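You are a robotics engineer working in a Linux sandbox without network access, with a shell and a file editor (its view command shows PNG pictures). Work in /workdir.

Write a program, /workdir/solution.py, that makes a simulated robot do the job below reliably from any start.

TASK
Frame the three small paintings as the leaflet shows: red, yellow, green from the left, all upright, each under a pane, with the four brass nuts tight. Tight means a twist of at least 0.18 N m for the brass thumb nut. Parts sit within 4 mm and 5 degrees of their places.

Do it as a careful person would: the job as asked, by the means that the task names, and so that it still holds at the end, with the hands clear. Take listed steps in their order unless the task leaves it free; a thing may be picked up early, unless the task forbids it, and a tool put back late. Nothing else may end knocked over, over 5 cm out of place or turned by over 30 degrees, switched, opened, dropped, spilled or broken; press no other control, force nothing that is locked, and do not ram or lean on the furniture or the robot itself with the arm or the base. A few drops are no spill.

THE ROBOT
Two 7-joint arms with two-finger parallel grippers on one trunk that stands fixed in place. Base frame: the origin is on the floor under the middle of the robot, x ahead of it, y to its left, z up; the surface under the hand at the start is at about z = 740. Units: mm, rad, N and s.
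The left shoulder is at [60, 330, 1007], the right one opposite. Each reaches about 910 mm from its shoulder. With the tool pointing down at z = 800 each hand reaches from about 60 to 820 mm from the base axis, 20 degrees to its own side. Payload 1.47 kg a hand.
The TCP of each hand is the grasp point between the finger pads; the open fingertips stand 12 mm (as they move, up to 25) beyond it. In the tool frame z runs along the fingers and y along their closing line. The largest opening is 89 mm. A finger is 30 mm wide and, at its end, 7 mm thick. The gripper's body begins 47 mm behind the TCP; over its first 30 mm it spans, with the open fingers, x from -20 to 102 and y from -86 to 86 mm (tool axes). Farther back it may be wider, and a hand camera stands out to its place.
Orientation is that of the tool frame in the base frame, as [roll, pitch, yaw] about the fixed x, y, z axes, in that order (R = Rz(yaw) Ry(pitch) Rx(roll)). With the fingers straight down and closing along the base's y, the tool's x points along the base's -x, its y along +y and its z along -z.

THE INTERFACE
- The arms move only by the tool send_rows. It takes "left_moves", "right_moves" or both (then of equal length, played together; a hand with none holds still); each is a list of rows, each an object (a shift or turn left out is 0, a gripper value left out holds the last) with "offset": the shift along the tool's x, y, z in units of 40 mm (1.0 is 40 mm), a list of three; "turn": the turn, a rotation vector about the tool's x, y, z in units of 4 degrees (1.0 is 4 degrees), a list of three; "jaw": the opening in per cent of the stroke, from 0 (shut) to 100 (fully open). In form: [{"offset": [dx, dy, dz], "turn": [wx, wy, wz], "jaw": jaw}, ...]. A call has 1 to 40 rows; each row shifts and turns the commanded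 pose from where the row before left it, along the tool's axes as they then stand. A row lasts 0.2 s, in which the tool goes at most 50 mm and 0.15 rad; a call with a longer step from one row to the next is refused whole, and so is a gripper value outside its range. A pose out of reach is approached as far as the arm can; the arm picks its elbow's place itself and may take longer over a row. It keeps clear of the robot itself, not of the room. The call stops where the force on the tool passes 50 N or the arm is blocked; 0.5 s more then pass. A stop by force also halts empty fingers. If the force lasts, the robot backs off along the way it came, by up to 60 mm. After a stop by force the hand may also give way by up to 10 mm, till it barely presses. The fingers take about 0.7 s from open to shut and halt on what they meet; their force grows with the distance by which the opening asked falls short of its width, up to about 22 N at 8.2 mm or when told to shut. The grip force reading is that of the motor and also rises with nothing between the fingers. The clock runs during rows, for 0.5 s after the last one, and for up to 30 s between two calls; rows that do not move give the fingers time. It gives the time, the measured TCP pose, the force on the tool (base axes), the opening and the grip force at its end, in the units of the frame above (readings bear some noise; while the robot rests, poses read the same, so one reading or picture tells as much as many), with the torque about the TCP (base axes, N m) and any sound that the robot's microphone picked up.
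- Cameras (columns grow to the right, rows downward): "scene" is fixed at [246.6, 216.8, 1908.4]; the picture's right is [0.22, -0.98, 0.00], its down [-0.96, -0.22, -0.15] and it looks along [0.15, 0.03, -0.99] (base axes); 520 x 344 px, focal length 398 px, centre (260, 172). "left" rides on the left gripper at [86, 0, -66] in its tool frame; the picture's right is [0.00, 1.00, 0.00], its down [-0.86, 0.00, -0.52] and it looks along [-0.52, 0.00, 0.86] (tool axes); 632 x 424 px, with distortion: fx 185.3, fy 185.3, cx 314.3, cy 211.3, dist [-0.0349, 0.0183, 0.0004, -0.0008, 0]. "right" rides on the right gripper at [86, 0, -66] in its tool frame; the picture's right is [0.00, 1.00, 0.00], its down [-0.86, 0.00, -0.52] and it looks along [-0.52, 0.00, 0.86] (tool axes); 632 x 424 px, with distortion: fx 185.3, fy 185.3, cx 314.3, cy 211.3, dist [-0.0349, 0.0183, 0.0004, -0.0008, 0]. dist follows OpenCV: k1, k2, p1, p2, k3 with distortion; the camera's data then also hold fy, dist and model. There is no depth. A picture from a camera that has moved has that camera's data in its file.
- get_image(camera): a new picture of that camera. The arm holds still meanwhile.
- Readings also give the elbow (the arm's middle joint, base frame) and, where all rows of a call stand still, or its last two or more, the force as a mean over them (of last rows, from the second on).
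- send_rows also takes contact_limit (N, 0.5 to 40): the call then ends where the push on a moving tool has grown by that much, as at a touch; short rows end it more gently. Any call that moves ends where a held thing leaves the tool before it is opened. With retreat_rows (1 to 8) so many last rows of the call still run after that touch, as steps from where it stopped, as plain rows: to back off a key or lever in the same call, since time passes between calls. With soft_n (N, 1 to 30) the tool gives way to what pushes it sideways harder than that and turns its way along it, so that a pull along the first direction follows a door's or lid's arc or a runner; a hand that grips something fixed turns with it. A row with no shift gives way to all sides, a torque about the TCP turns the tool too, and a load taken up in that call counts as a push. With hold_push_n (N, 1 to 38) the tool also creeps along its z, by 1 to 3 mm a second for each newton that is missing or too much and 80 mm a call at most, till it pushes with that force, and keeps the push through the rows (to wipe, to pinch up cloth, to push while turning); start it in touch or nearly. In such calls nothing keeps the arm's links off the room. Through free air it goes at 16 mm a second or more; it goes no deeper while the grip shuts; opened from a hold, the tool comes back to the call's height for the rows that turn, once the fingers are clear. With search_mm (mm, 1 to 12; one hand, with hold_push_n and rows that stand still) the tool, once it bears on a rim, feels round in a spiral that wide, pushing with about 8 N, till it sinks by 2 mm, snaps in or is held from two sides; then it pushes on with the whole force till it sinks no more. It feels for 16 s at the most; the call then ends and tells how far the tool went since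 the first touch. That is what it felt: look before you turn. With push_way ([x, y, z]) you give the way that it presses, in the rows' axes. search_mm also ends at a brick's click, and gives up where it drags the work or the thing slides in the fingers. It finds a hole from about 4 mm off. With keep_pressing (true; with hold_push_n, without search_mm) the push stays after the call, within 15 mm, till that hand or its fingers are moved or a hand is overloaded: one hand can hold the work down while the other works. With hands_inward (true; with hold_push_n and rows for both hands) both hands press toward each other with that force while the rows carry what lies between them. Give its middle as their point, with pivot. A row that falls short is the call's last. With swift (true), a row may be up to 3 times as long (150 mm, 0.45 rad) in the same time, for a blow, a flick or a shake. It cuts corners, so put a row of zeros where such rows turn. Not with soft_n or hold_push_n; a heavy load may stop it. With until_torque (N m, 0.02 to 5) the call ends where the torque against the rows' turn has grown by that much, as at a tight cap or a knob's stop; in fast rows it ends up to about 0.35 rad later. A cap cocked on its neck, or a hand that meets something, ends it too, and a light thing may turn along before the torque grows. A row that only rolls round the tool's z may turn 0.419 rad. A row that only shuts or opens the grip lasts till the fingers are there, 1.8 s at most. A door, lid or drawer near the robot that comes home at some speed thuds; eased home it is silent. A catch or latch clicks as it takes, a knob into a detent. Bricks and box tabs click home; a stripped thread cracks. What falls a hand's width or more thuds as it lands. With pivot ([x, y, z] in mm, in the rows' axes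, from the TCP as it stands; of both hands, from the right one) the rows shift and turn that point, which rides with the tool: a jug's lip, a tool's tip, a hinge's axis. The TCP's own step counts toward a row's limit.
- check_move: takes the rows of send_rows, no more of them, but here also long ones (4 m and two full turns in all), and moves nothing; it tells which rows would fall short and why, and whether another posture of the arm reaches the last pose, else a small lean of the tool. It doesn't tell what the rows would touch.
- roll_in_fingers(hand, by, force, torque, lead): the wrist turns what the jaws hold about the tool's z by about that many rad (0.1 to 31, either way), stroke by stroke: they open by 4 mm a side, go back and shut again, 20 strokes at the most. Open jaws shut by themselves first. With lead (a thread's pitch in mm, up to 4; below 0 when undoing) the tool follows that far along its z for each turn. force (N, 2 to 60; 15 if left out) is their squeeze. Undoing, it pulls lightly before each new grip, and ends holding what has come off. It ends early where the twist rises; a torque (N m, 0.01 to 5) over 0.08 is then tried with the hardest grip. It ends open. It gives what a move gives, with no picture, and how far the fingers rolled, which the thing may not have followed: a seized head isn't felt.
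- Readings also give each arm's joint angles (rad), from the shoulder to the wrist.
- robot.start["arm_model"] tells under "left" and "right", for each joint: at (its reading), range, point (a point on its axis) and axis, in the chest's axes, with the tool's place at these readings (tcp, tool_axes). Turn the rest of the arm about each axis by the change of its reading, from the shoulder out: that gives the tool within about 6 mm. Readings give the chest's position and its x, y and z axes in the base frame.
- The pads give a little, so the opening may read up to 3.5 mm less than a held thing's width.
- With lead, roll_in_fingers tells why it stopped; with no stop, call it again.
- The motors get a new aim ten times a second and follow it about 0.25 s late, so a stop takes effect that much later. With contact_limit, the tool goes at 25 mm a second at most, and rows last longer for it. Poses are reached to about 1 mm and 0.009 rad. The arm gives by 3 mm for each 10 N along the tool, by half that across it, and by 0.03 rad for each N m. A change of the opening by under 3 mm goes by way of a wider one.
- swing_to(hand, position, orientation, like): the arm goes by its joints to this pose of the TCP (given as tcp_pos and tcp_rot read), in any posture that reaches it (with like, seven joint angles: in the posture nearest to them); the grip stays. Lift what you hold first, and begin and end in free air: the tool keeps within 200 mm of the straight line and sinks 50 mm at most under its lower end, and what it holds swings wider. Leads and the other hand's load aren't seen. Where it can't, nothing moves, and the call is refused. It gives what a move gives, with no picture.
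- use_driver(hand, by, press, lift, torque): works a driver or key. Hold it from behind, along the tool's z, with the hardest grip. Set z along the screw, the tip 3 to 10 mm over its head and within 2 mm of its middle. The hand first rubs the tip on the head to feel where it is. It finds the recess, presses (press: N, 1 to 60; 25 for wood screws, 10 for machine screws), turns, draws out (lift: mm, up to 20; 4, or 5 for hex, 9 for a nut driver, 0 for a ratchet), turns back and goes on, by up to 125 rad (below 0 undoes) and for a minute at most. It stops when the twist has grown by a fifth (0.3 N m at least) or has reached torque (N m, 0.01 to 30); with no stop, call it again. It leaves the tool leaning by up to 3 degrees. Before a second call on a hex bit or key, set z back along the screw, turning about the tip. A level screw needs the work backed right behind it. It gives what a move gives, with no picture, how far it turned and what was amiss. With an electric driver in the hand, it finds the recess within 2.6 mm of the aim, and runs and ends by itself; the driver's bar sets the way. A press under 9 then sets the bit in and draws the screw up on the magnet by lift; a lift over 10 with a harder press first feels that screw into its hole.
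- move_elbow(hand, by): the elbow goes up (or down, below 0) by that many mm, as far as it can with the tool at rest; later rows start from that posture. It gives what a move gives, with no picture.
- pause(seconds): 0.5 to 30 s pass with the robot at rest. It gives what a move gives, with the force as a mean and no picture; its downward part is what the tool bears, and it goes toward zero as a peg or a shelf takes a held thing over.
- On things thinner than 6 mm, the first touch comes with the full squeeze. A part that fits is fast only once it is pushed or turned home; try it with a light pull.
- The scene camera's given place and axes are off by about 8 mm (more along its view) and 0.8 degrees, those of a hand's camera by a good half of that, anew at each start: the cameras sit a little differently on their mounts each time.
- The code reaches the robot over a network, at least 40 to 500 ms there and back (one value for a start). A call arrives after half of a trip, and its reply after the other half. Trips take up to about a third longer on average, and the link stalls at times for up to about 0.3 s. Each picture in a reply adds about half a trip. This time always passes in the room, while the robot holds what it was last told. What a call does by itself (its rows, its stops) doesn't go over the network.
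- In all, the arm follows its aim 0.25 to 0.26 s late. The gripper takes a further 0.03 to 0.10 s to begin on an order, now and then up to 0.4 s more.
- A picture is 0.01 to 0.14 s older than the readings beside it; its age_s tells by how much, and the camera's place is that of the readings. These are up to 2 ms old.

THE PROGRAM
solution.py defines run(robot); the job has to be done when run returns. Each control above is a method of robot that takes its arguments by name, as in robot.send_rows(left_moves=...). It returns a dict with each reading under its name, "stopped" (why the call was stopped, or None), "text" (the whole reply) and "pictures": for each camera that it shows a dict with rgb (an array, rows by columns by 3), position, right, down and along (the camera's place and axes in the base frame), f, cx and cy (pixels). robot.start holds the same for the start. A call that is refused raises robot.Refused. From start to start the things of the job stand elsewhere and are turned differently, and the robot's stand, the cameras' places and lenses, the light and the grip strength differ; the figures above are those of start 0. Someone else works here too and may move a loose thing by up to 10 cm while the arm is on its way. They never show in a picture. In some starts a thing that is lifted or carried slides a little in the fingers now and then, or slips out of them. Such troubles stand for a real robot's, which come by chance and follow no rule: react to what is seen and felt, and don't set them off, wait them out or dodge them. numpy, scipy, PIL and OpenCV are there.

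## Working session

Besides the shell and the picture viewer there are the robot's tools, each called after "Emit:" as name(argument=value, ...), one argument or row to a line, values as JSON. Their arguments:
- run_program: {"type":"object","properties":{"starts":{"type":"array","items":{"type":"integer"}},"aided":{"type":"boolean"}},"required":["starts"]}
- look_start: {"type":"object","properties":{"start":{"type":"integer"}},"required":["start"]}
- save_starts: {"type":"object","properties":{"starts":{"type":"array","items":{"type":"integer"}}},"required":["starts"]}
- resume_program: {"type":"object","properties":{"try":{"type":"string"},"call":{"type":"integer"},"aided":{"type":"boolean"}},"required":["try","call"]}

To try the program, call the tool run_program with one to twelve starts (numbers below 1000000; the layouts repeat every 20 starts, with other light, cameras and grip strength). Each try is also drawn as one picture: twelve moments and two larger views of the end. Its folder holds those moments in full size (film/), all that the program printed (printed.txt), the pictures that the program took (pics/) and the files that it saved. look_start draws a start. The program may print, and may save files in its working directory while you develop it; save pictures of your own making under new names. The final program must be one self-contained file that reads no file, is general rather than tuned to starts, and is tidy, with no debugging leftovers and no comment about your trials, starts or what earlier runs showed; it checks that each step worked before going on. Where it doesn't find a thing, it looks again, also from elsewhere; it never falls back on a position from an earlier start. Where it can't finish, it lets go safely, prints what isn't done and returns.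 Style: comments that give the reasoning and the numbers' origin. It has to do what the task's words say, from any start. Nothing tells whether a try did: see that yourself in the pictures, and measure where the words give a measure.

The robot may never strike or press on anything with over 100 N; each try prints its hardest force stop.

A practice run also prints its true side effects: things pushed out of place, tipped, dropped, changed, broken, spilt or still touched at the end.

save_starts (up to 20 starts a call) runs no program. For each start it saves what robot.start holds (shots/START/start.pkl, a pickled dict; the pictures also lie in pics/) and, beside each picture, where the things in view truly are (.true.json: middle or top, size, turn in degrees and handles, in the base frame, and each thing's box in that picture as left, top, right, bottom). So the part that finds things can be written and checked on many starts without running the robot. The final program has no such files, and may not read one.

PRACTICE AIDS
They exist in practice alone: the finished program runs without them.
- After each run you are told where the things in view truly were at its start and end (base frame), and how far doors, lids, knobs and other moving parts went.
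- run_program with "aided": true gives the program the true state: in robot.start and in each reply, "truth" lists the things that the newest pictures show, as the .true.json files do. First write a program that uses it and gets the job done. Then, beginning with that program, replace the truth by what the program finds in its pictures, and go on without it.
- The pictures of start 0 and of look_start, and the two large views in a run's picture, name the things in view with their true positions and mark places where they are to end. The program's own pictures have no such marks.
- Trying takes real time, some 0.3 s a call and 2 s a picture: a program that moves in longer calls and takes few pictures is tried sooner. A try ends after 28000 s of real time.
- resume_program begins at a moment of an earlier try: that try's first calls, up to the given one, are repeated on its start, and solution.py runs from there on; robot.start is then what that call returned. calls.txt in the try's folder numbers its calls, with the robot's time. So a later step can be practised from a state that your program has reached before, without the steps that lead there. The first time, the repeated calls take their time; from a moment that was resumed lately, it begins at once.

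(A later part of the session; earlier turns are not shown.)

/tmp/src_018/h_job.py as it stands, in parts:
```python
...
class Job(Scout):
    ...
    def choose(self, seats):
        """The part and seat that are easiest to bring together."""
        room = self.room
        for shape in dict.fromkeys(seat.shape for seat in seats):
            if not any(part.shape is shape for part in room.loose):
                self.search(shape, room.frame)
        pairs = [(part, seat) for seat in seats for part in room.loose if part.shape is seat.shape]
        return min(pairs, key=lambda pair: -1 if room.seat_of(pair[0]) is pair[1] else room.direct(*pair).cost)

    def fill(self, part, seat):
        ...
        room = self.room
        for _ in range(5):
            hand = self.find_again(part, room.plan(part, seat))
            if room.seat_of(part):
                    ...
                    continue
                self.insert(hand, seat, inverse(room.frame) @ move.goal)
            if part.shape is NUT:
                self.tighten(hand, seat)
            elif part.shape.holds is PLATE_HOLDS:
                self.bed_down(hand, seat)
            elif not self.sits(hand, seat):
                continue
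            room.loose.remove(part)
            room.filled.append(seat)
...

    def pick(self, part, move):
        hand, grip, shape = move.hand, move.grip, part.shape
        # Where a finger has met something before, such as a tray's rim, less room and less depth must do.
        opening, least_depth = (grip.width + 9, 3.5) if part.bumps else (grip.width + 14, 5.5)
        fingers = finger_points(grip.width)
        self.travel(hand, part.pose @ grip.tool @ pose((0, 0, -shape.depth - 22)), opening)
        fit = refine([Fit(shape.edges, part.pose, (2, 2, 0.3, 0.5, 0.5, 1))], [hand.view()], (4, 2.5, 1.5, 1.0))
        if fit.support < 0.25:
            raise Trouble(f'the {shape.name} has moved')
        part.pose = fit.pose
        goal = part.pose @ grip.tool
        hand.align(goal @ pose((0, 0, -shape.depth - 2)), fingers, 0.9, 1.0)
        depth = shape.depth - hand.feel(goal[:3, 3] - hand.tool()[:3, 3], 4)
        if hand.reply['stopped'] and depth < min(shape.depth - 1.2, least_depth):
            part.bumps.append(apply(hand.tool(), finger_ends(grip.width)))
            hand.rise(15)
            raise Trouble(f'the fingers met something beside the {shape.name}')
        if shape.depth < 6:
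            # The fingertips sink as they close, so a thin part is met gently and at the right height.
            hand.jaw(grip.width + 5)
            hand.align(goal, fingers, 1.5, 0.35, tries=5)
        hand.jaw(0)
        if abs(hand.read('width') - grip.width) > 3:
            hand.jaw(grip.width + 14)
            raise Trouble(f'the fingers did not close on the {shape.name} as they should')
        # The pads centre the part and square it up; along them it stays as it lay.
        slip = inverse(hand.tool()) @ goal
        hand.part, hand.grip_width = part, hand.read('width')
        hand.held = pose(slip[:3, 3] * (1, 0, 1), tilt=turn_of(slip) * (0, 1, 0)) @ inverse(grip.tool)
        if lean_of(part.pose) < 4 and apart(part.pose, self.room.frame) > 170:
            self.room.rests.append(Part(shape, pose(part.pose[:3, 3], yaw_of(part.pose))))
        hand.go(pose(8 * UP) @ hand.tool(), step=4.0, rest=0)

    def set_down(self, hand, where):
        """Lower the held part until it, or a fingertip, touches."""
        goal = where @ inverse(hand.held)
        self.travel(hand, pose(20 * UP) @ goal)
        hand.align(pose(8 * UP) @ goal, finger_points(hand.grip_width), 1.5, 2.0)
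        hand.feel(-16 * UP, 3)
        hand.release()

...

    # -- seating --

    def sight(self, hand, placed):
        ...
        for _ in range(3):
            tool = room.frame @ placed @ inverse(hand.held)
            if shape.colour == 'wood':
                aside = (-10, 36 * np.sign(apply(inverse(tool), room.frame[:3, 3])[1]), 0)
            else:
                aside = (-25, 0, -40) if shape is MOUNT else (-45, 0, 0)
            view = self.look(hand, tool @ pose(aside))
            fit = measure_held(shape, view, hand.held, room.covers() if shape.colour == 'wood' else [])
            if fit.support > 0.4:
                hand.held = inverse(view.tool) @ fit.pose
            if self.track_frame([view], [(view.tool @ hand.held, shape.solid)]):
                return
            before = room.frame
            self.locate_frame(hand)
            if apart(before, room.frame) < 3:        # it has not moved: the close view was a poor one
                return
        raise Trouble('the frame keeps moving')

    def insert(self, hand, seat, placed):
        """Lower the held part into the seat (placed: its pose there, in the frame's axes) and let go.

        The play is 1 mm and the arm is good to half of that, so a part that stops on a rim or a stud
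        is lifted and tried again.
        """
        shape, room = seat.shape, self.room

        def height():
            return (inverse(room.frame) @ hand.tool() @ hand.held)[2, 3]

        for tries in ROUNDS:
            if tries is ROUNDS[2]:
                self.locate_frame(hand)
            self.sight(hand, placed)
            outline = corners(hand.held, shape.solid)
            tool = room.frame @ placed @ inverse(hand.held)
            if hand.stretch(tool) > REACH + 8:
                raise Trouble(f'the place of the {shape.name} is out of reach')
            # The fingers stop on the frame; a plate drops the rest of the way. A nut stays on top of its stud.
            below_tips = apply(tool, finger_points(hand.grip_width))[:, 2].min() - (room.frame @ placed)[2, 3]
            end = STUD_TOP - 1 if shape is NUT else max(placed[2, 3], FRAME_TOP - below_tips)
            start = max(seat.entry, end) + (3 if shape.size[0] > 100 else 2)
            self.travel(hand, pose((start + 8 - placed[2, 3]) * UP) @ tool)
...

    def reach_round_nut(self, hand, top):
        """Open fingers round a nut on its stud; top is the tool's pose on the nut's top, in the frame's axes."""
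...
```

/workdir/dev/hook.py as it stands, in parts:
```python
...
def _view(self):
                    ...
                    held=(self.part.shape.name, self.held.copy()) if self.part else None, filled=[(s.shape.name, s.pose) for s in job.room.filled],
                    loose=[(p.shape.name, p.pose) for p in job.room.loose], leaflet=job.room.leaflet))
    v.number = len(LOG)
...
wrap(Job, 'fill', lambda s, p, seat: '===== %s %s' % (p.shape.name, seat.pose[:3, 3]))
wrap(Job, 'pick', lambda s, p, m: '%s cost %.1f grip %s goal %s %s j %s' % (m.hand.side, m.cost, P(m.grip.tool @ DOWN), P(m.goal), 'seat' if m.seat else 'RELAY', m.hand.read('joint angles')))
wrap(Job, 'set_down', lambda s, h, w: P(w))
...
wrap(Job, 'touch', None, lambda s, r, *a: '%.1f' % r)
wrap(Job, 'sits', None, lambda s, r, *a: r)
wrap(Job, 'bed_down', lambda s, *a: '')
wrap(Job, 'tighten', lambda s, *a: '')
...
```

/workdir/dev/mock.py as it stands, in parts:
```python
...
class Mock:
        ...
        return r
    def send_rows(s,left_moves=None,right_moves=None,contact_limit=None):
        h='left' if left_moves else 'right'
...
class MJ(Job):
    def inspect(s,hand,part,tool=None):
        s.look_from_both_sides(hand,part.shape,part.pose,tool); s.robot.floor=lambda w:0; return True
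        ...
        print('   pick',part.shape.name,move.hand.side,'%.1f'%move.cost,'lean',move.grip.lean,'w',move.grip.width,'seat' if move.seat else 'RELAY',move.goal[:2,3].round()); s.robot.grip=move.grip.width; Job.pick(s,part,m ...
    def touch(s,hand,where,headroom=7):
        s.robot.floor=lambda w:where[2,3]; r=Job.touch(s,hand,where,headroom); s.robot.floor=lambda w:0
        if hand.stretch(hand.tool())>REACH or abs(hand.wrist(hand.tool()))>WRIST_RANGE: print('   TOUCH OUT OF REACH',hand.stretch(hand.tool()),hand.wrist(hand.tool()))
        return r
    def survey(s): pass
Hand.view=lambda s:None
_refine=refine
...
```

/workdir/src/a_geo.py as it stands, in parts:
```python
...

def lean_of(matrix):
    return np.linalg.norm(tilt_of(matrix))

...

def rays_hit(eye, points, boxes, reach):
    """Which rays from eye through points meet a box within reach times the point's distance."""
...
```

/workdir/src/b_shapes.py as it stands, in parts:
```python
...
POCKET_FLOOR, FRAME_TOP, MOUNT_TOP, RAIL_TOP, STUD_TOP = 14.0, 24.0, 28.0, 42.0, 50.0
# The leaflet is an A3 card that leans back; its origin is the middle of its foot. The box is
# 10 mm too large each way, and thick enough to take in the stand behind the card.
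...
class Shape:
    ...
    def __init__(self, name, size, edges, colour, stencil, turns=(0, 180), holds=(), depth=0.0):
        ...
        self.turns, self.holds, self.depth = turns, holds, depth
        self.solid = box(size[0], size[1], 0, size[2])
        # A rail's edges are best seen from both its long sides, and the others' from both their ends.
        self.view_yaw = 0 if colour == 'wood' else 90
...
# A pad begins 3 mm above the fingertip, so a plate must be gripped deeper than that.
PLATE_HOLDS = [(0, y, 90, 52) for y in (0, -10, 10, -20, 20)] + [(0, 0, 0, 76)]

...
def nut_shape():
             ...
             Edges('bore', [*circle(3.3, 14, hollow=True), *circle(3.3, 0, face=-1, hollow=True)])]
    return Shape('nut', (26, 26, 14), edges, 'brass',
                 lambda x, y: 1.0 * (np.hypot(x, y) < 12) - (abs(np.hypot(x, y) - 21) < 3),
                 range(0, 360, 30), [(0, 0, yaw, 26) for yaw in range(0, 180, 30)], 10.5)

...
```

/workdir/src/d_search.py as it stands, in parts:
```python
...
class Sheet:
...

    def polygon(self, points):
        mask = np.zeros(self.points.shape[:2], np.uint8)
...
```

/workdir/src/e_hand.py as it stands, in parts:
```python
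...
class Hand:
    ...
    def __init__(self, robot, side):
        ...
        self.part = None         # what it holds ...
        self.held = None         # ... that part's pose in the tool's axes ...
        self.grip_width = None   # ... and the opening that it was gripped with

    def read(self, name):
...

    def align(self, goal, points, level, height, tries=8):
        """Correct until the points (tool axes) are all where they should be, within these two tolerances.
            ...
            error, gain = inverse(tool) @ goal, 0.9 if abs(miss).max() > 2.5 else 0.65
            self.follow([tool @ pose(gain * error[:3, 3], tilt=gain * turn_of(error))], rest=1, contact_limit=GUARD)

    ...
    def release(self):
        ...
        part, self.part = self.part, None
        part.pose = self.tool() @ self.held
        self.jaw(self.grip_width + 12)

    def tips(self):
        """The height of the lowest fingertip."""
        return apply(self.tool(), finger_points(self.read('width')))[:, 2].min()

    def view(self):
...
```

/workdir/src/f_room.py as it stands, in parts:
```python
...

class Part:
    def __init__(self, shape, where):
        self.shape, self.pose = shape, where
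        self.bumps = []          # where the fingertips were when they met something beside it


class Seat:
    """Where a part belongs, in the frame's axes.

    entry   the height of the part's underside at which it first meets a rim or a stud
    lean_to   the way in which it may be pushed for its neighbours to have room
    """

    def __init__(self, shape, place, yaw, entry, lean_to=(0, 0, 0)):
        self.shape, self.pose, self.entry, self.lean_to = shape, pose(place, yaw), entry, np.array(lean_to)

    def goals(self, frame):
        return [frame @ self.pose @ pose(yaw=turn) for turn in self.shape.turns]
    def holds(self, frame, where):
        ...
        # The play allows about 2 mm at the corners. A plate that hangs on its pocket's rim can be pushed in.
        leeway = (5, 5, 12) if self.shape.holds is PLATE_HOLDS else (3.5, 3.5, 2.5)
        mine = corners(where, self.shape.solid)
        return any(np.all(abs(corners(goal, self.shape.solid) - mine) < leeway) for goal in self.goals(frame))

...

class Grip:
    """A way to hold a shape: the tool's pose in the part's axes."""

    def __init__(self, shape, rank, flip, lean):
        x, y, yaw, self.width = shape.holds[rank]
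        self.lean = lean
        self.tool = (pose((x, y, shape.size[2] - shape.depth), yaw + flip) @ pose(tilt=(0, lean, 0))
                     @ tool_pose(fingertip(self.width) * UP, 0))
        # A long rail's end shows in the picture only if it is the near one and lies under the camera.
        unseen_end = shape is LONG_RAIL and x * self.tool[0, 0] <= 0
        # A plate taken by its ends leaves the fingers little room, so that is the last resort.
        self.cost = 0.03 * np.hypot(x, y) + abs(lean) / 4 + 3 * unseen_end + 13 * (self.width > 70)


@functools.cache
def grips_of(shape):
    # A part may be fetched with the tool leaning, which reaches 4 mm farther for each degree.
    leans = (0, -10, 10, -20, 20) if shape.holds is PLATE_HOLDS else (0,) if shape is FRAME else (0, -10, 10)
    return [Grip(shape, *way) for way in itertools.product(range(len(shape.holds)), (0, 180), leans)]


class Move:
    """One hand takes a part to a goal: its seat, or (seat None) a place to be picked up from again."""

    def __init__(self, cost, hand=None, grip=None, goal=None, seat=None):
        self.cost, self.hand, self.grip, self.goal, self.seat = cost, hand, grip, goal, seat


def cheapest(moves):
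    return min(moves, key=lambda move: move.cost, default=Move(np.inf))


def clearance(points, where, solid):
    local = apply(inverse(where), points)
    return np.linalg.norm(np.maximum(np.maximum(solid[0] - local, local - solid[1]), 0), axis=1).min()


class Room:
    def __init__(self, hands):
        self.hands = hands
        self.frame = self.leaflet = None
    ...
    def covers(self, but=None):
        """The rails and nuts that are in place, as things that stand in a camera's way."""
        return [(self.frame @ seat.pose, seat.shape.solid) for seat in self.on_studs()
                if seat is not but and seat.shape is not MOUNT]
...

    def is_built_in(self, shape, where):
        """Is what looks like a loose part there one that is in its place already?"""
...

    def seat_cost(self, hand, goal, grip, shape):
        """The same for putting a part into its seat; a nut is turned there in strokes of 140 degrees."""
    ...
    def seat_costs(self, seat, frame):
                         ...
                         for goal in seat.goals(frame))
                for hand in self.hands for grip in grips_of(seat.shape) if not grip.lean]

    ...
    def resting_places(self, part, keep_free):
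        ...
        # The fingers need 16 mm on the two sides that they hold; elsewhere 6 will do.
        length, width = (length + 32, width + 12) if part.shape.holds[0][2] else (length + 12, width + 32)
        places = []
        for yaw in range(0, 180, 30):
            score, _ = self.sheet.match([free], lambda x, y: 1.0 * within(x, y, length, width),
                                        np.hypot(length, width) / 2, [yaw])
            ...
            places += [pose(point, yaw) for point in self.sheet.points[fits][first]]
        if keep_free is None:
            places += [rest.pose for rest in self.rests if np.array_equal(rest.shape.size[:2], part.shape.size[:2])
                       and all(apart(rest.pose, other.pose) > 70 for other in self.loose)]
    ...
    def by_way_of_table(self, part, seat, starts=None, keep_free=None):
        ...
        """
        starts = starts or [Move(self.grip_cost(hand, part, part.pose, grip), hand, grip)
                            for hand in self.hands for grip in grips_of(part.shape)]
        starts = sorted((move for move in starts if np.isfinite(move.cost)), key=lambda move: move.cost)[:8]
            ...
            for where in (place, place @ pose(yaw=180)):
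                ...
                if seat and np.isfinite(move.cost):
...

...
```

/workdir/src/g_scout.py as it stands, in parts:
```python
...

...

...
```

```bash
cd /workdir && cat > /tmp/e1.py <<'EOF'
exec(open('dev/ed.py').read())
# ---- a
sub(A,'''def lean_of(matrix):
    return np.linalg.norm(tilt_of(matrix))''','''def lean_of(matrix):
    return np.degrees(np.arccos(np.clip(matrix[2, 2], -1, 1)))''')
sub(A,'''def rays_hit(''','''def clearance(points, where, solids):
    """The least distance of the points from boxes; below zero by as much as one lies under a box's top."""
    local = apply(inverse(where), points)[:, None]
    low, high = np.reshape(solids, (-1, 2, 3)).transpose(1, 0, 2)
    outside = np.linalg.norm(np.maximum(np.maximum(low - local, local - high), 0), axis=2)
    return np.where(outside > 0, outside, local[..., 2] - high[:, 2]).min()


def rays_hit(''')
# ---- b
sub(B,'''        self.solid = box(size[0], size[1], 0, size[2])
''','''        self.solid, self.middle = box(size[0], size[1], 0, size[2]), pose(size[2] / 2 * UP)
        # The points that it can stand on.
        self.hull = np.vstack([e.point for e in edges]) if colour == 'brass' else corners(np.eye(4), self.solid)
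''')
sub(B,'''PLATE_HOLDS = [(0, y, 90, 52) for y in (0, -10, 10, -20, 20)] + [(0, 0, 0, 76)]''',
'''PLATE_HOLDS = [(0, y, 90, 52) for y in (0, -10, 10, -20, 20)] + [(x, 0, 0, 76) for x in (0, -10, 10)]''')
sub(B,'''    return Shape('nut', (26, 26, 14), edges, 'brass',
                 lambda x, y: 1.0 * (np.hypot(x, y) < 12) - (abs(np.hypot(x, y) - 21) < 3),
                 range(0, 360, 30), [(0, 0, yaw, 26) for yaw in range(0, 180, 30)], 10.5)''',
'''    # The fingers are wider than a nut, so one that lies against a rail can only be taken off their middle.
    holds = [(0, 0, yaw, 26) for yaw in range(0, 180, 30)] + [(8, 0, 0, 26), (-8, 0, 0, 26), (0, 8, 90, 26), (0, -8, 90, 26)]
    return Shape('nut', (26, 26, 14), edges, 'brass',
                 lambda x, y: 1.0 * (np.hypot(x, y) < 12) - (abs(np.hypot(x, y) - 21) < 3), range(0, 360, 30), holds, 10.5)''')
sub(B,'''# The leaflet is an A3''','''# The frame back as boxes: its floor, the walls along and between the pockets, and the studs.
# Those are made thick, so that none passes between the points that stand for a finger.
FRAME_SOLIDS = ([box(290, 144, 0, POCKET_FLOOR)] + [box(290, 33, 0, FRAME_TOP, 0, y) for y in (-55.5, 55.5)]
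                + [box(width, 78, 0, FRAME_TOP, x) for x, width in ((-127, 36), (-41, 28), (41, 28), (127, 36))]
                + [box(12, 12, 0, STUD_TOP, x, y) for x, y in STUDS])
# The leaflet is an A3''')
# ---- e
sub(E,'''        self.held = None         # ... that part's pose in the tool's axes ...
        self.grip_width = None   # ... and the opening that it was gripped with
''','''        self.grip = None         # ... the way in which it meant to ...
        self.held = None         # ... the part's pose in the tool's axes ...
        self.grip_width = None   # ... and the opening that it read then
''')
sub(E,'''        part.pose = self.tool() @ self.held
        self.jaw(''','''        part.pose, part.bumps = self.tool() @ self.held, []
        self.jaw(''')
sub(E,'''    def tips(self):
        """The height of the lowest fingertip."""
        return apply(self.tool(), finger_points(self.read('width')))[:, 2].min()
''','''    def tips(self, wider=0):
        """The height of the lowest fingertip, as it is or as it would be with a wider opening."""
        return apply(self.tool(), finger_points(self.read('width') + wider))[:, 2].min()
''')
# ---- f
between(F,'class Part:','class Seat:','''class Part:
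    """A loose part. It is astray if it fell, was moved or did not go in: then it may lie anyhow, also on the work."""

    def __init__(self, shape, where, astray=False):
        self.shape, self.pose, self.astray = shape, where, astray
        self.bumps = []          # where the fingertips were when a try to take it failed

    def falls_from(self, where):
        self.pose, self.astray, self.bumps = pose((*where[:2, 3], TABLE + 8), yaw_of(where)), True, []

    def is_upset(self):
        """A nut falls back onto its collar from up to 48 degrees, a rail onto its underside from up to 60."""
        return lean_of(self.pose) > 48


''')
sub(F,'''        self.shape, self.pose, self.entry, self.lean_to = shape, pose(place, yaw), entry, np.array(lean_to)
''','''        self.shape, self.pose, self.entry, self.lean_to = shape, pose(place, yaw), entry, np.array(lean_to)
        self.solid = np.sort(apply(self.pose, shape.solid), 0)
''')
sub(F,'''        leeway = (5, 5, 12) if self.shape.holds is PLATE_HOLDS else (3.5, 3.5, 2.5)
        mine = corners(where, self.shape.solid)
        return any(np.all(abs(corners(goal, self.shape.solid) - mine) < leeway) for goal in self.goals(frame))''',
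'''        leeway = (12, 5, 12) if self.shape.holds is PLATE_HOLDS else (3.5, 3.5, 2.5)
        return any(np.all(abs(corners(inverse(goal) @ where, self.shape.solid) - self.shape.hull) < leeway)
                   for goal in self.goals(frame))''')
between(F,'class Grip:','class Move:','''class Grip:
    """A way to hold a part.

    tool    the tool's pose in the part's axes
    depth   how far the fingertips go past the part's top
    seats   whether the part can be put into its seat so
    laid    the part's pose over a level place as it is let go there
    """

    def __init__(self, tool, width, depth, cost=0.0, seats=False, laid=np.eye(4)):
        self.tool, self.width, self.depth, self.cost, self.seats, self.laid = tool, width, depth, cost, seats, laid
        self.open, self.shut = np.vstack([finger_points(width + 14), BODY_POINTS]), finger_points(width)


@functools.cache
def grips_of(shape):
    # A part may be fetched with the tool leaning, which reaches 4 mm farther for each degree.
    leans = (0, -10, 10, -20, 20) if shape.holds is PLATE_HOLDS else (0,) if shape is FRAME else (0, -10, 10)
    grips = []
    for (x, y, yaw, width), flip, lean in itertools.product(shape.holds, (0, 180), leans):
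        tool = (pose((x, y, shape.size[2] - shape.depth), yaw + flip) @ pose(tilt=(0, lean, 0))
                @ tool_pose(fingertip(width) * UP, 0))
        # A long rail's end shows in the picture only if it is the near one and lies under the camera.
        unseen_end = shape is LONG_RAIL and x * tool[0, 0] <= 0
        off_axis = shape is NUT and (x, y) != (0, 0)
        # A plate taken by its ends leaves the fingers little room, so that is the last resort.
        cost = 0.03 * np.hypot(x, y) + abs(lean) / 4 + 3 * unseen_end + 3 * off_axis + 13 * (width > 70)
        grips.append(Grip(tool, width, shape.depth, cost, not lean and not off_axis))
    return grips


def righting_grips(part):
    """Ways to take a nut or rail that lies on its side or back, and to let it go turned towards upright.

    Over the table the tool can lean 25 degrees with its camera down, 50 with it up, and 42 sideways.
    That rights a part from its side, and brings a nut from its back onto its side.
    """
    shape, on_back = part.shape, lean_of(part.pose) > 135
    upper_side = np.degrees(np.arctan2(part.pose[2, 1], part.pose[2, 0]))
    if shape is NUT:
        # It is held 9 mm off the fingers' middle, near their lower corner, which then stays clear of the ground.
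        centre, width, past = 9 * UP, 26, 2.2 if on_back else 7
        ways = [(pose(yaw=flip) @ pose(tilt=(0, lean, 0))
                 @ tool_pose((-9 * np.sign(lean), 0, fingertip(width) - past), 0), turn)
                for flip, lean, turn in ([(0, -25, 75)] if on_back else [(0, -22, 68), (180, 40, 62)])]
        sides, depth = range(0, 360, 30) if on_back else [upper_side], past + 12
    else:
        centre, width, sides, depth = 7 * UP, 14, [90 * np.sign(upper_side)], shape.depth
        ways = [(tool_pose((0, x, 12 - depth + fingertip(width)), yaw), 42) for x in (0, -20, 20) for yaw in (-90, 90)]
    grips = []
    for side, (tool, turn) in itertools.product(sides, ways):
        # These axes have z upwards as the part lies, and y along the line that it is to be turned about.
        lying = pose(centre, side) @ pose(tilt=(0, 180 if on_back else 90, 0))
        laid = pose(yaw=side) @ pose(tilt=(0, turn, 0)) @ inverse(lying)
        lowest = apply(laid, np.vstack([shape.hull, apply(lying @ tool, finger_points(width))]))[:, 2].min()
        grips.append(Grip(lying @ tool, width, depth, laid=pose(-lowest * UP) @ laid))
    return grips


''')
between(F,'def clearance(points','class Room:','')
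sub(F,'[(self.frame @ seat.pose, seat.shape.solid) for seat in self.on_studs()','[(self.frame @ seat.pose, seat.shape) for seat in self.on_studs()')
between(F,'    def is_built_in(','    def seat_cost(','''    def is_known(self, part, where):
        """Is what looks like this part there another one, loose or in its place already?"""
        middle = where @ part.shape.middle
        return (any(clearance([middle[:3, 3]], self.frame, seat.solid) < 2
                    for seat in self.filled if seat.shape.colour == part.shape.colour)
                or any(other is not part and other.shape is part.shape and not other.astray
                       and np.linalg.norm((other.pose @ part.shape.middle - middle)[:3, 3]) < 12 for other in self.loose))

    def above_ground(self, points):
        """How far points stay clear of the table and the work."""
        solids = FRAME_SOLIDS + [seat.solid for seat in self.filled]
        return min(points[:, 2].min() - TABLE, clearance(points, self.frame, solids))

    def clear_of_furniture(self, points):
        """Clear of the leaflet, and of the robot's stand with the feet of the arms?"""
        if self.leaflet is not None and clearance(points, self.leaflet, LEAFLET + [[-10, 0, 0], [0, 0, 0]]) <= 0:
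            return False
        return points[:, 0].min() > 135

    def pose_cost(self, hand, tool, width):
        """Infinite if the hand cannot work at this pose; above zero near its limits."""
        stretch = max(hand.stretch(tool), hand.stretch(pose(50 * UP) @ tool))
        wrist = abs(hand.wrist(tool)) + lean_of(tool @ DOWN) * 0.7
        if stretch > REACH or wrist > WRIST_RANGE:
            return np.inf
        if not self.clear_of_furniture(apply(tool, np.vstack([finger_points(width + 14), BODY_POINTS]))):
            return np.inf
        return max(0, stretch - REACH + 12) / 6 + max(0, wrist - 100) / 20

    def grip_cost(self, hand, part, where, grip):
        """The same for gripping a part at `where`, with the room that the fingers have there."""
        tool = where @ grip.tool
        cost = grip.cost + self.pose_cost(hand, tool, grip.width)
        if np.isinf(cost):
            return cost
        points = apply(tool, grip.open)
        gap = min([clearance(points, self.frame, FRAME_SOLIDS + [seat.solid for seat in self.filled])]
                  + [clearance(points, other.pose, other.shape.solid) for other in self.loose if other is not part])
        sunk = -min(gap, self.above_ground(apply(tool, grip.shut)))
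        tips = apply(tool, finger_ends(grip.width))
        cost += sum(10 * ramp(np.linalg.norm(tips[:, None] - bump, axis=2).min(), 45, 15) for bump in part.bumps)
        # What is not bare table may be a tray's rim, which is 10 mm high.
        cost += 2 * sum(tip[2] < TABLE + 5 and not self.sheet.at(self.bare, tip) for tip in tips)
        return cost + 1.5 * np.clip(6 - gap, 0, 6) + 4 * max(0, sunk - 0.8)

''')
sub(F,'if not grip.lean]','if grip.seats]')
sub(F,'''        length, width = (length + 32, width + 12) if part.shape.holds[0][2] else (length + 12, width + 32)
''','''        length, width = (length + 32, width + 12) if part.shape.holds[0][2] else (length + 12, width + 32)
        if part.shape is NUT:    # it may be held from any side, and may roll
            length = width = 70
''')
sub(F,'''        if keep_free is None:
            places +=''','''        if keep_free is None and not part.is_upset():
            places +=''')
sub(F,'''        starts = starts or [Move(self.grip_cost(hand, part, part.pose, grip), hand, grip)
                            for hand in self.hands for grip in grips_of(part.shape)]''',
'''        grips = righting_grips(part) if part.is_upset() else grips_of(part.shape)
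        starts = starts or [Move(self.grip_cost(hand, part, part.pose, grip), hand, grip)
                            for hand in self.hands for grip in grips]''')
sub(F,'''                move = cheapest(Move(start.cost + self.grip_cost(start.hand, part, where, start.grip),
                                     start.hand, start.grip, where) for start in starts)''',
'''                move = cheapest(Move(start.cost + self.grip_cost(start.hand, part, where @ start.grip.laid, start.grip),
                                     start.hand, start.grip, where @ start.grip.laid) for start in starts)''')
sub(F,'''    def plan(self, part, seat):
        move = self.direct(part, seat)
''','''    def plan(self, part, seat):
        if part.is_upset():
            return self.by_way_of_table(part, None)
        move = self.direct(part, seat)
''')
# ---- d
sub(D,'''    def polygon(self, points):''','''    def at(self, layer, point):
        return layer[tuple(np.clip(self.cells([point])[0, ::-1], 0, np.array(layer.shape) - 1))]

    def polygon(self, points):''')
# ---- g
between(G,'def measure(shape','def stood_upright','''def attitudes(shape, astray):
    """The tilts that a fit is begun with. Even at the start a rail or nut may lie aslant on a tray's rim."""
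    # One side may rest on something up to 35 mm high.
    pitch, roll = np.minimum(18, 2000 / shape.size[:2])
    tilts = [(0, 0, 0)]
    if astray or shape.colour in ('wood', 'brass'):
        tilts += [(-roll, 0, 0), (roll, 0, 0)]
    if astray or shape is NUT:
        tilts += [(0, -pitch, 0), (0, pitch, 0)]
    if astray and shape.colour == 'wood':
        tilts += [(-90, 0, 0), (90, 0, 0)]
    if astray and shape is NUT:
        tilts += [apply(pose(yaw=yaw), (90, 0, 0)) for yaw in range(0, 360, 30)]
    return tilts


def measure(part, views, guess, screens):
    """The pose of a part near a rough one."""
    shape, middle = part.shape, guess @ part.shape.middle
    if part.astray:
        # Its height is open, so it is looked for all along each camera's line of sight.
        sights = [view.eye()[:3, 3] - middle[:3, 3] for view in views]
        shifts = [sight * (TABLE + shape.size[2] / 2 + height - middle[2, 3]) / sight[2]
                  for sight in sights for height in range(2, 51, 8)]
    else:
        shifts = [rise * UP for rise in (0, -7, 7)]
    tries = []
    for shift, tilt in itertools.product(shifts, attitudes(shape, part.astray)):
        start = pose(middle[:3, 3] + shift, yaw_of(guess)) @ pose(tilt=tilt) @ inverse(shape.middle)
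        # A nut is too small to show a tilt of a few degrees, so it is taken to be level if that fits nearly as well.
        level = shape is NUT and not any(tilt)
        fit = refine([Fit(shape.edges, start, LEVEL if level else LOOSE, screens)], views, (9, 6, 4, 2.5, 1.5, 1.0))
        # A few points agree more easily than many.
        tries.append((fit.count / (fit.seen + 15) + 0.1 * level, fit))
        if fit.support > 0.88 and not part.astray:
            break
    best = max(tries, key=lambda item: item[0])[1]
    if shape is NUT and part.astray and lean_of(best.pose) < 48:
        turned = best.pose @ shape.middle @ pose(tilt=(180, 0, 0)) @ inverse(shape.middle)
        fit = refine([Fit(shape.edges, turned, best.belief, screens)], views)
        if shows_collar(fit.pose, views):
            return fit
    return best


def shows_collar(where, views):
    """Does a nut have its collar up? Its outline is much the same both ways, but the collar's rim shows all round."""
    inner, outer = (np.concatenate([sample(view.image, view.project(apply(where, [s[0] for s in circle(radius, 0, count=36)])))
                                    for view in views]) for radius in (8, 10))
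    # The log of the brightness drops by about 0.3 across the rim, and by under 0.05 on the head's flat top.
    return np.median((log_colour(inner) - log_colour(outer))[:, :2].mean(1)) > 0.1


def measure_held(shape, view, held, screens):
    """The pose of a part that was at `held` in the tool's axes, but may have slid since."""
    # Between the pads it can slide along x and z and turn about y; little else. One picture does not
    # tell how far off a nut is, so its depth in the fingers is left to the touch on the stud.
    turn, (depth, pitch) = abs(held[:3, :3].T), (0.1, 1) if shape is NUT else (0.5, 2)
    belief = np.r_[turn @ (1.5, 0.3, depth), turn @ (0.7, pitch, 0.7)]
    # The long edges agree wherever it has slid to, so the fit is begun at several places. Each try has
    # a handicap, for a wider search finds some more edges by chance.
    tries = [(0.05 * (x != 0), x, 1, (2.5, 2, 1.5, 1.0)) for x in (0, -3, 3, -6, 6, -9, 9)]
    tries.append((0.15, 0, 3, (10, 7, 4, 2.5, 1.5, 1.0)))
    fits = [(handicap, refine([Fit(shape.edges, view.tool @ pose((x, 0, 0)) @ held, belief * looseness, screens)],
                              [view], radii)) for handicap, x, looseness, radii in tries]
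    return max(fits, key=lambda item: item[1].support - item[0])[1]


''')
sub(G,'hand.go(goal, step=25.0)','hand.go(goal, step=25.0, contact_limit=GUARD)')
between(G,'    def likely_places(','    def calibrate(','''    def likely_places(self, shape, views, area, height, step, count, part=None):
        """Candidates for a shape: on the table, and not where something other than `part` is known to be."""
        room, astray = self.room, part is not None and part.astray
        # A part that fell may lie across others of its kind.
        known = [(other.pose, other.shape) for other in room.loose
                 if other is not part and not other.astray and not (astray and other.shape is shape)]
        known += [(room.frame @ seat.pose, seat.shape) for seat in room.filled
                  if seat.shape.colour == shape.colour and shape is not MOUNT]
        # A strip of the wooden floor beside the table would pass for a rail.
        sheet = Sheet(views, *area, height, step, room.leaflet, widened(room.rim, 0 if shape.colour == 'wood' else 15),
                      [corners(where, other.solid + [[-2], [2]]) for where, other in known])
        return candidates(shape, sheet, count)

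''')
between(G,'    def inspect(',None,'''    def guesses(self, part, views, centre, span):
        """Where in these pictures, within span of the centre, the part may be: scores and poses, the best first."""
        shape = part.shape
        heights = (shape.height, shape.height + 18) if part.astray else [apply(part.pose, shape.size[2] * UP)[2]]
        step, area = 1.5 if span < 200 else 2.0 if shape.size[0] < 100 else 2.5, (centre - span, centre + span)
        places, distinct = [], []
        for height in heights:
            places += self.likely_places(shape, views, area, height, step, 3, part)
        for score, where in sorted(places, key=lambda place: -place[0]):
            if all(apart(where, other) > 15 for _, other in distinct):
                distinct.append((score, where))
        return distinct

    def recognise(self, part, views, guess):
        """The fit of the part near this guess, if it can be believed."""
        shape, room = part.shape, self.room
        screens = [(other.pose, other.shape) for other in room.loose
                   if other.shape.size[2] > 10 and other.shape is not shape and not other.astray]
        if shape is PANE:        # the sides of two that are in place would make up a third between them
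            screens += [(room.frame @ seat.pose, PANE) for seat in room.filled if seat.shape is PANE]
        elif apart(guess, room.frame) < 250:
            screens += room.covers()
        fit = measure(part, views, guess, screens)
        lowest = apply(fit.pose, shape.hull)[:, 2].min() - TABLE
        if (fit.support > shape.least and fit.count > 36 and -4 < lowest < 60 and not room.is_known(part, fit.pose)
                and (lean_of(fit.pose) < 48 or shape.colour in ('wood', 'brass'))):
            return fit

    def inspect(self, hand, part, tool=None):
        """Measure a part from close by; tells whether it is there, or near there."""
        shape, room = part.shape, self.room
        for _ in range(3):
            views = self.look_from_both_sides(hand, shape, part.pose, tool)
            fit = None if part.astray else self.recognise(part, views, part.pose)
            if fit is None:
                part.astray = True
                guesses = [where for score, where in self.guesses(part, views, part.pose[:3, 3], shape.size.max() / 2 + 130)
                           if score > 0.25][:3]
                fits = [self.recognise(part, views, where) for where in guesses + [part.pose]]
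                fit = max(filter(None, fits), key=lambda fit: fit.count * fit.support, default=None)
            if fit is None:
                # What lies off the middle of these pictures is worth another look; what lies in it is not.
                if not guesses or apart(guesses[0], part.pose) < 25:
                    return False
                part.pose = guesses[0]
            else:
                moved, part.pose = apart(fit.pose, part.pose), fit.pose
                if moved < 25:
                    if shape in PAINTINGS:
                        part.pose = stood_upright(part.pose, views)
                    elif shape is NUT and lean_of(part.pose) < 1:        # so that some grips lie along the rails
                        part.pose = pose(part.pose[:3, 3], yaw_of(room.frame))
                    return True
            tool = None
        return False

    def search(self, shape, near):
        """Look over the table, beginning at `near`, until a loose part of this shape is found."""
        room, part, tried, doubtful = self.room, Part(shape, near, astray=True), [], []

        def found(where):
            if any(apart(where, other) < 25 for other in tried) or room.is_known(part, where):
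                return False
            tried.append(where)
            part.pose = where
            if self.inspect(self.nearest_hand(where), part):
                room.loose.append(part)
            return part in room.loose

        # The places overlap widely, for a pane shows only from 25 degrees or more beside the upright.
        spots = [pose((x, y, 0)) for x in (400, 620) for y in range(-420, 721, 190)]
        for spot in [near] + sorted(spots, key=lambda spot: apart(spot, near)):
            centre = np.r_[spot[:2, 3], shape.height]
            view = self.look(self.nearest_hand(spot), tool_pose(centre + (120 + shape.size.max() / 3) * UP, 180))
            for score, where in self.guesses(part, [view], centre, 300):
                if score > shape.likely and found(where):
                    return
                doubtful.append((score, where))
        if not any(found(where) for _, where in sorted(doubtful, key=lambda item: -item[0])[:12]):
            raise Trouble(f'no {shape.name} is to be found')
''')
EOF
python /tmp/e1.py
```

```text
(no output)
```

```bash
cd /workdir && cat > /tmp/e2.py <<'EOF'
exec(open('dev/ed.py').read())
sub(G,'''        room, astray = self.room, part is not None and part.astray
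        # A part that fell may lie across others of its kind.
        known = [(other.pose, other.shape) for other in room.loose
                 if other is not part and not other.astray and not (astray and other.shape is shape)]
''','''        room = self.room
        known = [(other.pose, other.shape) for other in room.loose if other is not part and not other.astray]
''')
sub(G,'''            if any(apart(where, other) < 25 for other in tried) or room.is_known(part, where):''','''            if any(apart(where, other) < 25 for other in tried):''')
sub(H,'''        """The part and seat that are easiest to bring together."""''','''        """The part and seat that are easiest to bring together; but first one that may be lying on the work."""''')
sub(H,'''        return min(pairs, key=lambda pair: -1 if room.seat_of(pair[0]) is pair[1] else room.direct(*pair).cost)''',
'''        return min(pairs, key=lambda pair: (not pair[0].astray, room.seat_of(pair[0]) is not pair[1], room.direct(*pair).cost))''')
sub(H,'''        for _ in range(5):
            hand = self.find_again(part, room.plan(part, seat))''','''        for _ in range(7):
            hand = self.find_again(part, room.plan(part, seat))''')
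sub(H,'''                self.insert(hand, seat, inverse(room.frame) @ move.goal)
            if part.shape is NUT:
                self.tighten(hand, seat)
            elif part.shape.holds is PLATE_HOLDS:
                self.bed_down(hand, seat)
            elif not self.sits(hand, seat):
                continue
''','''                self.insert(hand, seat, inverse(room.frame) @ move.goal)
                part.astray = True       # until it has been felt in its place
            if part.shape is NUT:
                self.tighten(hand, seat)
            elif not self.bed_down(hand, seat):
                continue
''')
between(H,'    def pick(self','    # -- seating --','''    def pick(self, part, move):
        hand, grip, shape, room = move.hand, move.grip, part.shape, self.room
        # Where a try has failed before, as at a tray's rim, less room and less depth must do.
        opening = grip.width + (9 if part.bumps else 14)
        slack = 1.2 if grip.depth < 6 else 5 if not part.bumps else 6 if shape is NUT else 7
        self.travel(hand, part.pose @ grip.tool @ pose((0, 0, -grip.depth - 22)), opening)
        fit = refine([Fit(shape.edges, part.pose, (2, 2, 0.3, 0.5, 0.5, 1))], [hand.view()], (4, 2.5, 1.5, 1.0))
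        if fit.support < 0.25:
            raise Trouble(f'the {shape.name} has moved')
        part.pose = fit.pose
        goal = part.pose @ grip.tool
        hand.align(goal @ pose((0, 0, -grip.depth - 2)), grip.shut, 0.9, 1.0)
        left = hand.feel(goal[:3, 3] - hand.tool()[:3, 3], 4)
        blocked = hand.reply['stopped'] and left > slack
        if not blocked:
            if grip.depth < 6:
                # The fingertips sink as they close, so a thin part is met gently and at the right height.
                sunk = -room.above_ground(apply(goal, grip.shut))
                hand.jaw(grip.width + 5)
                hand.align(pose(np.clip(sunk - 0.3, 0, 1.5) * UP) @ goal, grip.shut, 1.5, 0.35, tries=5, limit=2 * GUARD)
            hand.jaw(0)
        if blocked or abs(hand.read('width') - grip.width) > 3:
            part.bumps.append(apply(hand.tool(), finger_ends(grip.width)))
            hand.jaw(opening)
            hand.back_off(15)
            raise Trouble(f'the fingers got no hold on the {shape.name}')
        # The pads centre the part and square it up; along them it stays as it lay.
        slip = inverse(hand.tool()) @ goal
        hand.part, hand.grip, hand.grip_width = part, grip, hand.read('width')
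        hand.held = pose(slip[:3, 3] * (1, 0, 1), tilt=turn_of(slip) * (0, 1, 0)) @ inverse(grip.tool)
        if not part.astray and lean_of(part.pose) < 4 and apart(part.pose, room.frame) > 170:
            room.rests.append(Part(shape, pose(part.pose[:3, 3], yaw_of(part.pose))))
        hand.go(pose(8 * UP) @ hand.tool(), step=4.0, rest=0)

    def set_down(self, hand, where):
        """Lower the held part until it, or a fingertip, touches."""
        part, goal = hand.part, where @ inverse(hand.held)
        self.travel(hand, pose(20 * UP) @ goal)
        hand.align(pose(8 * UP) @ goal, hand.grip.shut, 1.5, 2.0)
        hand.feel(-16 * UP, 3)
        hand.rise(hand.tips() - hand.tips(wider=12))         # of a tool that leans sideways, one finger opens downwards
        hand.release()
        hand.back_off(hand.grip.depth + 8)
        part.astray = False
        if lean_of(part.pose) > 10:
            part.falls_from(part.pose)

    def empty_hands(self):
        for hand in self.hands * 3:
            if hand.part:
                move = self.room.by_way_of_table(hand.part, None, [Move(0, hand, hand.grip)])
                try:
                    self.set_down(hand, move.goal if move.hand else hand.part.pose)
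                except (Trouble, self.robot.Refused) as trouble:
                    print(f'While putting a part down: {trouble}.')
        if any(hand.part for hand in self.hands):
            raise Trouble('a part cannot be put down')

''')
sub(E,'''    def align(self, goal, points, level, height, tries=8):''','''    def back_off(self, by):
        self.go(self.tool() @ pose((0, 0, -by)), step=10.0, rest=0)

    def align(self, goal, points, level, height, tries=8, limit=GUARD):''')
sub(E,'rest=1, contact_limit=GUARD)','rest=1, contact_limit=limit)')
sub(H,'[(view.tool @ hand.held, shape.solid)]','[(view.tool @ hand.held, shape)]')
between(H,'''            outline = corners(hand.held, shape.solid)''','    def reach_round_nut(','''            tool = room.frame @ placed @ inverse(hand.held)
            if hand.stretch(tool) > REACH + 8:
                raise Trouble(f'the place of the {shape.name} is out of reach')
            # The fingers stop on the frame; a plate drops the rest of the way. A nut stays on top of its stud.
            below_tips = apply(tool, finger_points(hand.grip_width))[:, 2].min() - (room.frame @ placed)[2, 3]
            end = STUD_TOP - 1 if shape is NUT else max(placed[2, 3], FRAME_TOP - below_tips)
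            start = max(seat.entry, end) + (3 if shape.size[0] > 100 else 2)
            self.travel(hand, pose((start + 8 - placed[2, 3]) * UP) @ tool)
            for aside in tries:
                shift = np.r_[aside, start - placed[2, 3]] + 0.3 * seat.lean_to
                hand.align(room.frame @ pose(shift) @ placed @ inverse(hand.held), corners(hand.held, shape.solid), 0.45, 1.0)
                hand.feel((end - (4 if shape is NUT else 1.5) - height()) * UP, 2.5)
                if end + 1.5 < height() < seat.entry - 5:
                    # It is on the studs, and rubs on them or on its neighbour.
                    hand.go(pose(room.frame[:3, :3] @ seat.lean_to * 0.7 + UP) @ hand.tool(), rest=0)
                    hand.feel((end - 1.5 - height()) * UP, 7)
                excess = height() - end
                if shape is not NUT:
                    # Nothing could stop a rail less than 7 mm above its seat; it has slid in the fingers.
                    is_in = excess < (0.8 if shape.holds is PLATE_HOLDS else 4.5)
                elif abs(excess) < 1.7:
                    is_in = self.catch_thread(hand)
                else:
                    # It has slid along the fingers: it is that much farther along the camera's line of sight.
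                    is_in, hand.held = False, pose(np.clip(excess, -4, 6) * np.array([-1, 0, 1])) @ hand.held
                if is_in:
                    hand.release()
                    return
                hand.go(pose((start - height()) * UP) @ hand.tool(), step=8.0, rest=0)
        raise Trouble(f'the {shape.name} does not go into its place')

    def catch_thread(self, hand):
        """Give the held nut one stroke under a light push; tells whether it then withstands a light pull."""
        start = hand.tool()
        strokes = [start @ hand.held @ pose(yaw=-turn) @ inverse(hand.held) for turn in range(0, 141, 7)]
        hand.follow(strokes[1:], hold_push_n=3)
        hand.go(pose(UP) @ hand.tool(), rest=1)      # the arm gives by 1 mm under that push
        if hand.feel(5 * UP, 3) > 1.5:
            hand.go(pose(-UP) @ hand.tool(), rest=0)
            return True
        hand.follow([pose(5 * UP) @ tool for tool in strokes[::-1]])
        return False

    def excess(self, hand, seat):
        """By touch, how much higher than it should be a plate, the mount or a rail lies in its seat."""
        room, shape = self.room, seat.shape
        spots = [(other, room.frame @ seat.pose @ tool_pose((x, y, shape.size[2]), yaw + flip), np.hypot(x, y))
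                 for other in self.hands for x, y, yaw, _ in shape.holds for flip in (0, 180)]
        hand, tool, _ = min(spots, key=lambda spot: room.pose_cost(spot[0], pose(25 * UP) @ spot[1], 14) + spot[2] / 10
                            + 8 * (spot[0] is not hand) + abs(hand.wrist(spot[1]) - hand.unwound_wrist()) / 100)
        return self.touch(hand, tool, headroom=18 if shape.size[0] > 100 else 12) - seat.solid[1, 2]

    def bed_down(self, hand, seat):
        """Feel whether a part is down in its seat. A plate that hangs on its pocket's rim is pushed in."""
        if seat.shape.holds is not PLATE_HOLDS:
            return abs(self.excess(hand, seat)) < 2          # on a stud's tip, its middle would be 7 mm or more too high
        for attempt in range(5):
            # A plate gives by about 0.6 mm under the fingers; on the rim its middle is 2 mm or more too high.
            excess = self.excess(hand, seat) + 0.6
            if excess < 1.3:
                return excess > -1.5
            if attempt < 4:
                self.squeeze(seat, attempt % 2)
        return False

    def squeeze(self, seat, axis):
        """Centre a plate over its pocket, along one of its axes, with fingers that shut as they slide on the frame."""
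        room, width = self.room, seat.shape.size[axis]
        tools = [room.frame @ tool_pose((seat.pose[0, 3], 0, FRAME_TOP + fingertip(STROKE)), yaw - 90 * axis) for yaw in (90, 270)]
        move = cheapest(Move(room.pose_cost(hand, tool, width) + apart(hand.tool(), tool) / 100, hand, goal=tool)
                        for hand in self.hands for tool in tools)
        if np.isinf(move.cost):
            return
        hand = move.hand
        self.travel(hand, pose(20 * UP) @ move.goal, STROKE)
        hand.align(pose(10 * UP) @ move.goal, finger_points(STROKE), 0.7, 1.5)
        hand.feel(-13 * UP, 3)
        # The fingertips sink by up to 11 mm as they shut, so they go in steps while the hand keeps the push light.
        steps = np.arange(width - 6, STROKE - 3, 3.5)[::-1]
        hand.send([row for opening in steps for row in (jaw_row(opening), {})], hold_push_n=3)
        hand.jaw(width + 12)

    def tighten(self, hand, seat):
        """Run the nut between the fingers down its stud, 7 turns of 1 mm pitch, and feel that it is down."""
        room, grip = self.room, inverse(self.room.frame) @ hand.tool()
        for _ in range(3):
            for _ in range(4):           # a call turns it for a minute, which is about three turns
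                hand.reply = self.robot.roll_in_fingers(hand=hand.side, by=25.0, lead=1.0, torque=TIGHT)
                if hand.reply['stopped']:
                    break
            tight = 'torque asked for' in (hand.reply['stopped'] or '')
            top = tool_pose(seat.pose[:3, 3] + NUT.size[2] * UP, yaw_of(grip @ DOWN))
            excess = self.touch(hand, room.frame @ top, headroom=12) - top[2, 3]
            if excess < -3:
                raise Trouble('the nut is not on its stud')
            if tight and excess < 1.8:
                return
            self.reach_round_nut(hand, pose(excess * UP) @ top)
            if tight:                    # it has bound on its way down: a turn back frees it
                hand.reply = self.robot.roll_in_fingers(hand=hand.side, by=-min(6.3, 6.3 * (6 - excess)), lead=-1.0)
        raise Trouble('the nut does not run down its stud')

''')
sub(H,'''            if part.shape is NUT:
                self.tighten(hand, seat)''','''                if part.shape is NUT:
                    # The first grip was not about the nut's very axis, and maybe not deep.
                    self.reach_round_nut(hand, tool_pose((*seat.pose[:2, 3], STUD_TOP - 1.4 + NUT.size[2]),
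                                                         yaw_of(inverse(room.frame) @ move.goal @ move.grip.tool @ DOWN)))
            if part.shape is NUT:
                self.tighten(hand, seat)''')
EOF
python /tmp/e2.py; sed -n '/def fill(self/,/def find_again/p' src/h_job.py; python dev/tr.py 018 3 1250 1500 'roll|feel|touch|jaw|tighten' | head -50
```

```text
    def fill(self, part, seat):
        """Bring the part into its seat, if need be by way of the table and the other hand."""
        room = self.room
        for _ in range(7):
            hand = self.find_again(part, room.plan(part, seat))
            if room.seat_of(part):
                seat = room.seat_of(part)
                if part.shape is NUT:
                    hand = self.reach_for_stud(seat, part.pose[2, 3] - room.frame[2, 3])
            else:
                move = room.plan(part, seat)
                if np.isinf(move.cost):
                    raise Trouble(f'no hand can bring the {part.shape.name} to its place')
                hand = move.hand
                self.pick(part, move)
                if move.seat is None:
                    self.set_down(hand, move.goal)
                    continue
                self.insert(hand, seat, inverse(room.frame) @ move.goal)
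                part.astray = True       # until it has been felt in its place
                if part.shape is NUT:
                    # The first grip was not about the nut's very axis, and maybe not deep.
                    self.reach_round_nut(hand, tool_pose((*seat.pose[:2, 3], STUD_TOP - 1.4 + NUT.size[2]),
                                                         yaw_of(inverse(room.frame) @ move.goal @ move.grip.tool @ DOWN)))
            if part.shape is NUT:
                self.tighten(hand, seat)
            elif not self.bed_down(hand, seat):
                continue
            room.loose.remove(part)
            room.filled.append(seat)
            return
        raise Trouble(f'the {part.shape.name} does not go into its place')

    def find_again(self, part, move):
1262.5 feel -> left 5.9 of 19.0 tips 795.8 part F [0.1, 0.5, 1.1] stop
1262.5 touch -> 55.8
1297.9 feel -> left 7.2 of 12.7 tips 749.4 part F [-0.9, 0.2, 0.5] stop
1320.0 feel -> left 0.8 of 12.1 tips 749.8 part F [-0.4, -0.2, 0.1]
1321.2 jaw -> 0: w 25.6 f 28 tips 749.9 F [1.5, -0.4, 1.0]
1330.7 feel -> left 6.9 of 16.0 tips 745.6 part [446.6 -47.3 740.5] F [-0.9, -0.2, -0.3] stop
1331.9 jaw -> 38: w 37.7 f 0 tips 746.3 F [-0.6, 0.2, 0.9]
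1363.5 feel -> left -0.6 of 13.1 tips 743.0 part F [-0.2, 0.0, 0.2]
1364.8 jaw -> 0: w 25.2 f 27 tips 742.4 F [-0.6, 0.9, 0.3]
1379.8 feel -> left 3.3 of 6.8 tips 791.4 part [678.9 208.4 788.2] F [1.7, 0.0, -1.5] stop
1379.8 tighten
1379.8 roll 25.0 None 19.722 7 [677.9, 208.4, 814.0] -2.768 38.0 []
1442.5 roll 25.0 the twist at the wrist rose to the torque asked for 18.361 8 [677.9, 209.0, 810.7] -1.817 38.0 []
```

```bash
cd /workdir && cat > /tmp/e3.py <<'EOF'
exec(open('dev/ed.py').read())
sub(H,'abs(self.excess(hand, seat)) < 2          #','abs(self.excess(hand, seat)) < 1.5        #')
sub(K,'''def measure(shape, views, guess, screens):
    f = _measure(shape, views, guess, screens); say('measure #', [v.number for v in views], P(f.pose), 'sup %.2f n %d' % (f.support, f.count), vs(shape, f.pose)); return f''',
'''def measure(part, views, guess, screens):
    f = _measure(part, views, guess, screens); say('measure' + '*' * part.astray + ' #', [v.number for v in views], P(f.pose), 'sup %.2f n %d' % (f.support, f.count), vs(part.shape, f.pose)); return f''')
sub(K,"wrap(Job, 'sits', None, lambda s, r, *a: r)","wrap(Job, 'squeeze', lambda s, seat, axis: axis)\nwrap(Job, 'catch_thread', None, lambda s, r, *a: r)")
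sub(K,"wrap(Job, 'bed_down', lambda s, *a: '')","wrap(Job, 'bed_down', None, lambda s, r, *a: None if r else 'NOT DOWN')")
sub(K,"loose=[(p.shape.name, p.pose) for p in job.room.loose]","loose=[(p.shape.name, p.pose) for p in job.room.loose], astray=[p.astray for p in job.room.loose]")
sub(K,"P(m.grip.tool @ DOWN), P(m.goal), 'seat' if m.seat else 'RELAY', m.hand.read('joint angles')))","P(m.grip.tool @ DOWN), P(m.goal), 'seat' if m.seat else 'RELAY', m.grip.width))")
sub('dev/mock.py','contact_limit=None):','contact_limit=None,hold_push_n=None):')
sub('dev/mock.py',"    def survey(s): pass","    def survey(s): pass\n    def catch_thread(s,hand): Job.catch_thread(s,hand); return True")
sub('dev/mock.py',"def touch(s,hand,where,headroom=7):\n        s.robot.floor=lambda w:where[2,3];","def touch(s,hand,where,headroom=7):\n        s.robot.floor=lambda w:where[2,3]-.3;")
EOF
python /tmp/e3.py; python dev/build.py && time python dev/mock.py 018 3 10 2>&1 | tail -60
```

```text
== 3 15
Traceback (most recent call last):
  File "/workdir/dev/mock.py", line 49, in <module>
    print('==',s,len(r.loose)); j.do(); j.finish(); print(len(r.filled),'filled %.0f s'%(time.time()-t0))
                                ~~~~^^
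  File "sol", line 1613, in do
  File "sol", line 1621, in persist
  File "sol", line 1629, in fill_one
  File "sol", line 1932, in make_workable
  File "sol", line 856, in jaw
  File "sol", line 797, in send
  File "/workdir/dev/mock.py", line 20, in send_rows
    if 'jaw' in row: s.w[h]=max(row['jaw']*.887,s.grip if row['jaw']==0 else 0)
                                                ^^^^^^
AttributeError: 'Mock' object has no attribute 'grip'
real	0m4.090s
user	0m3.631s
sys	0m0.335s
```

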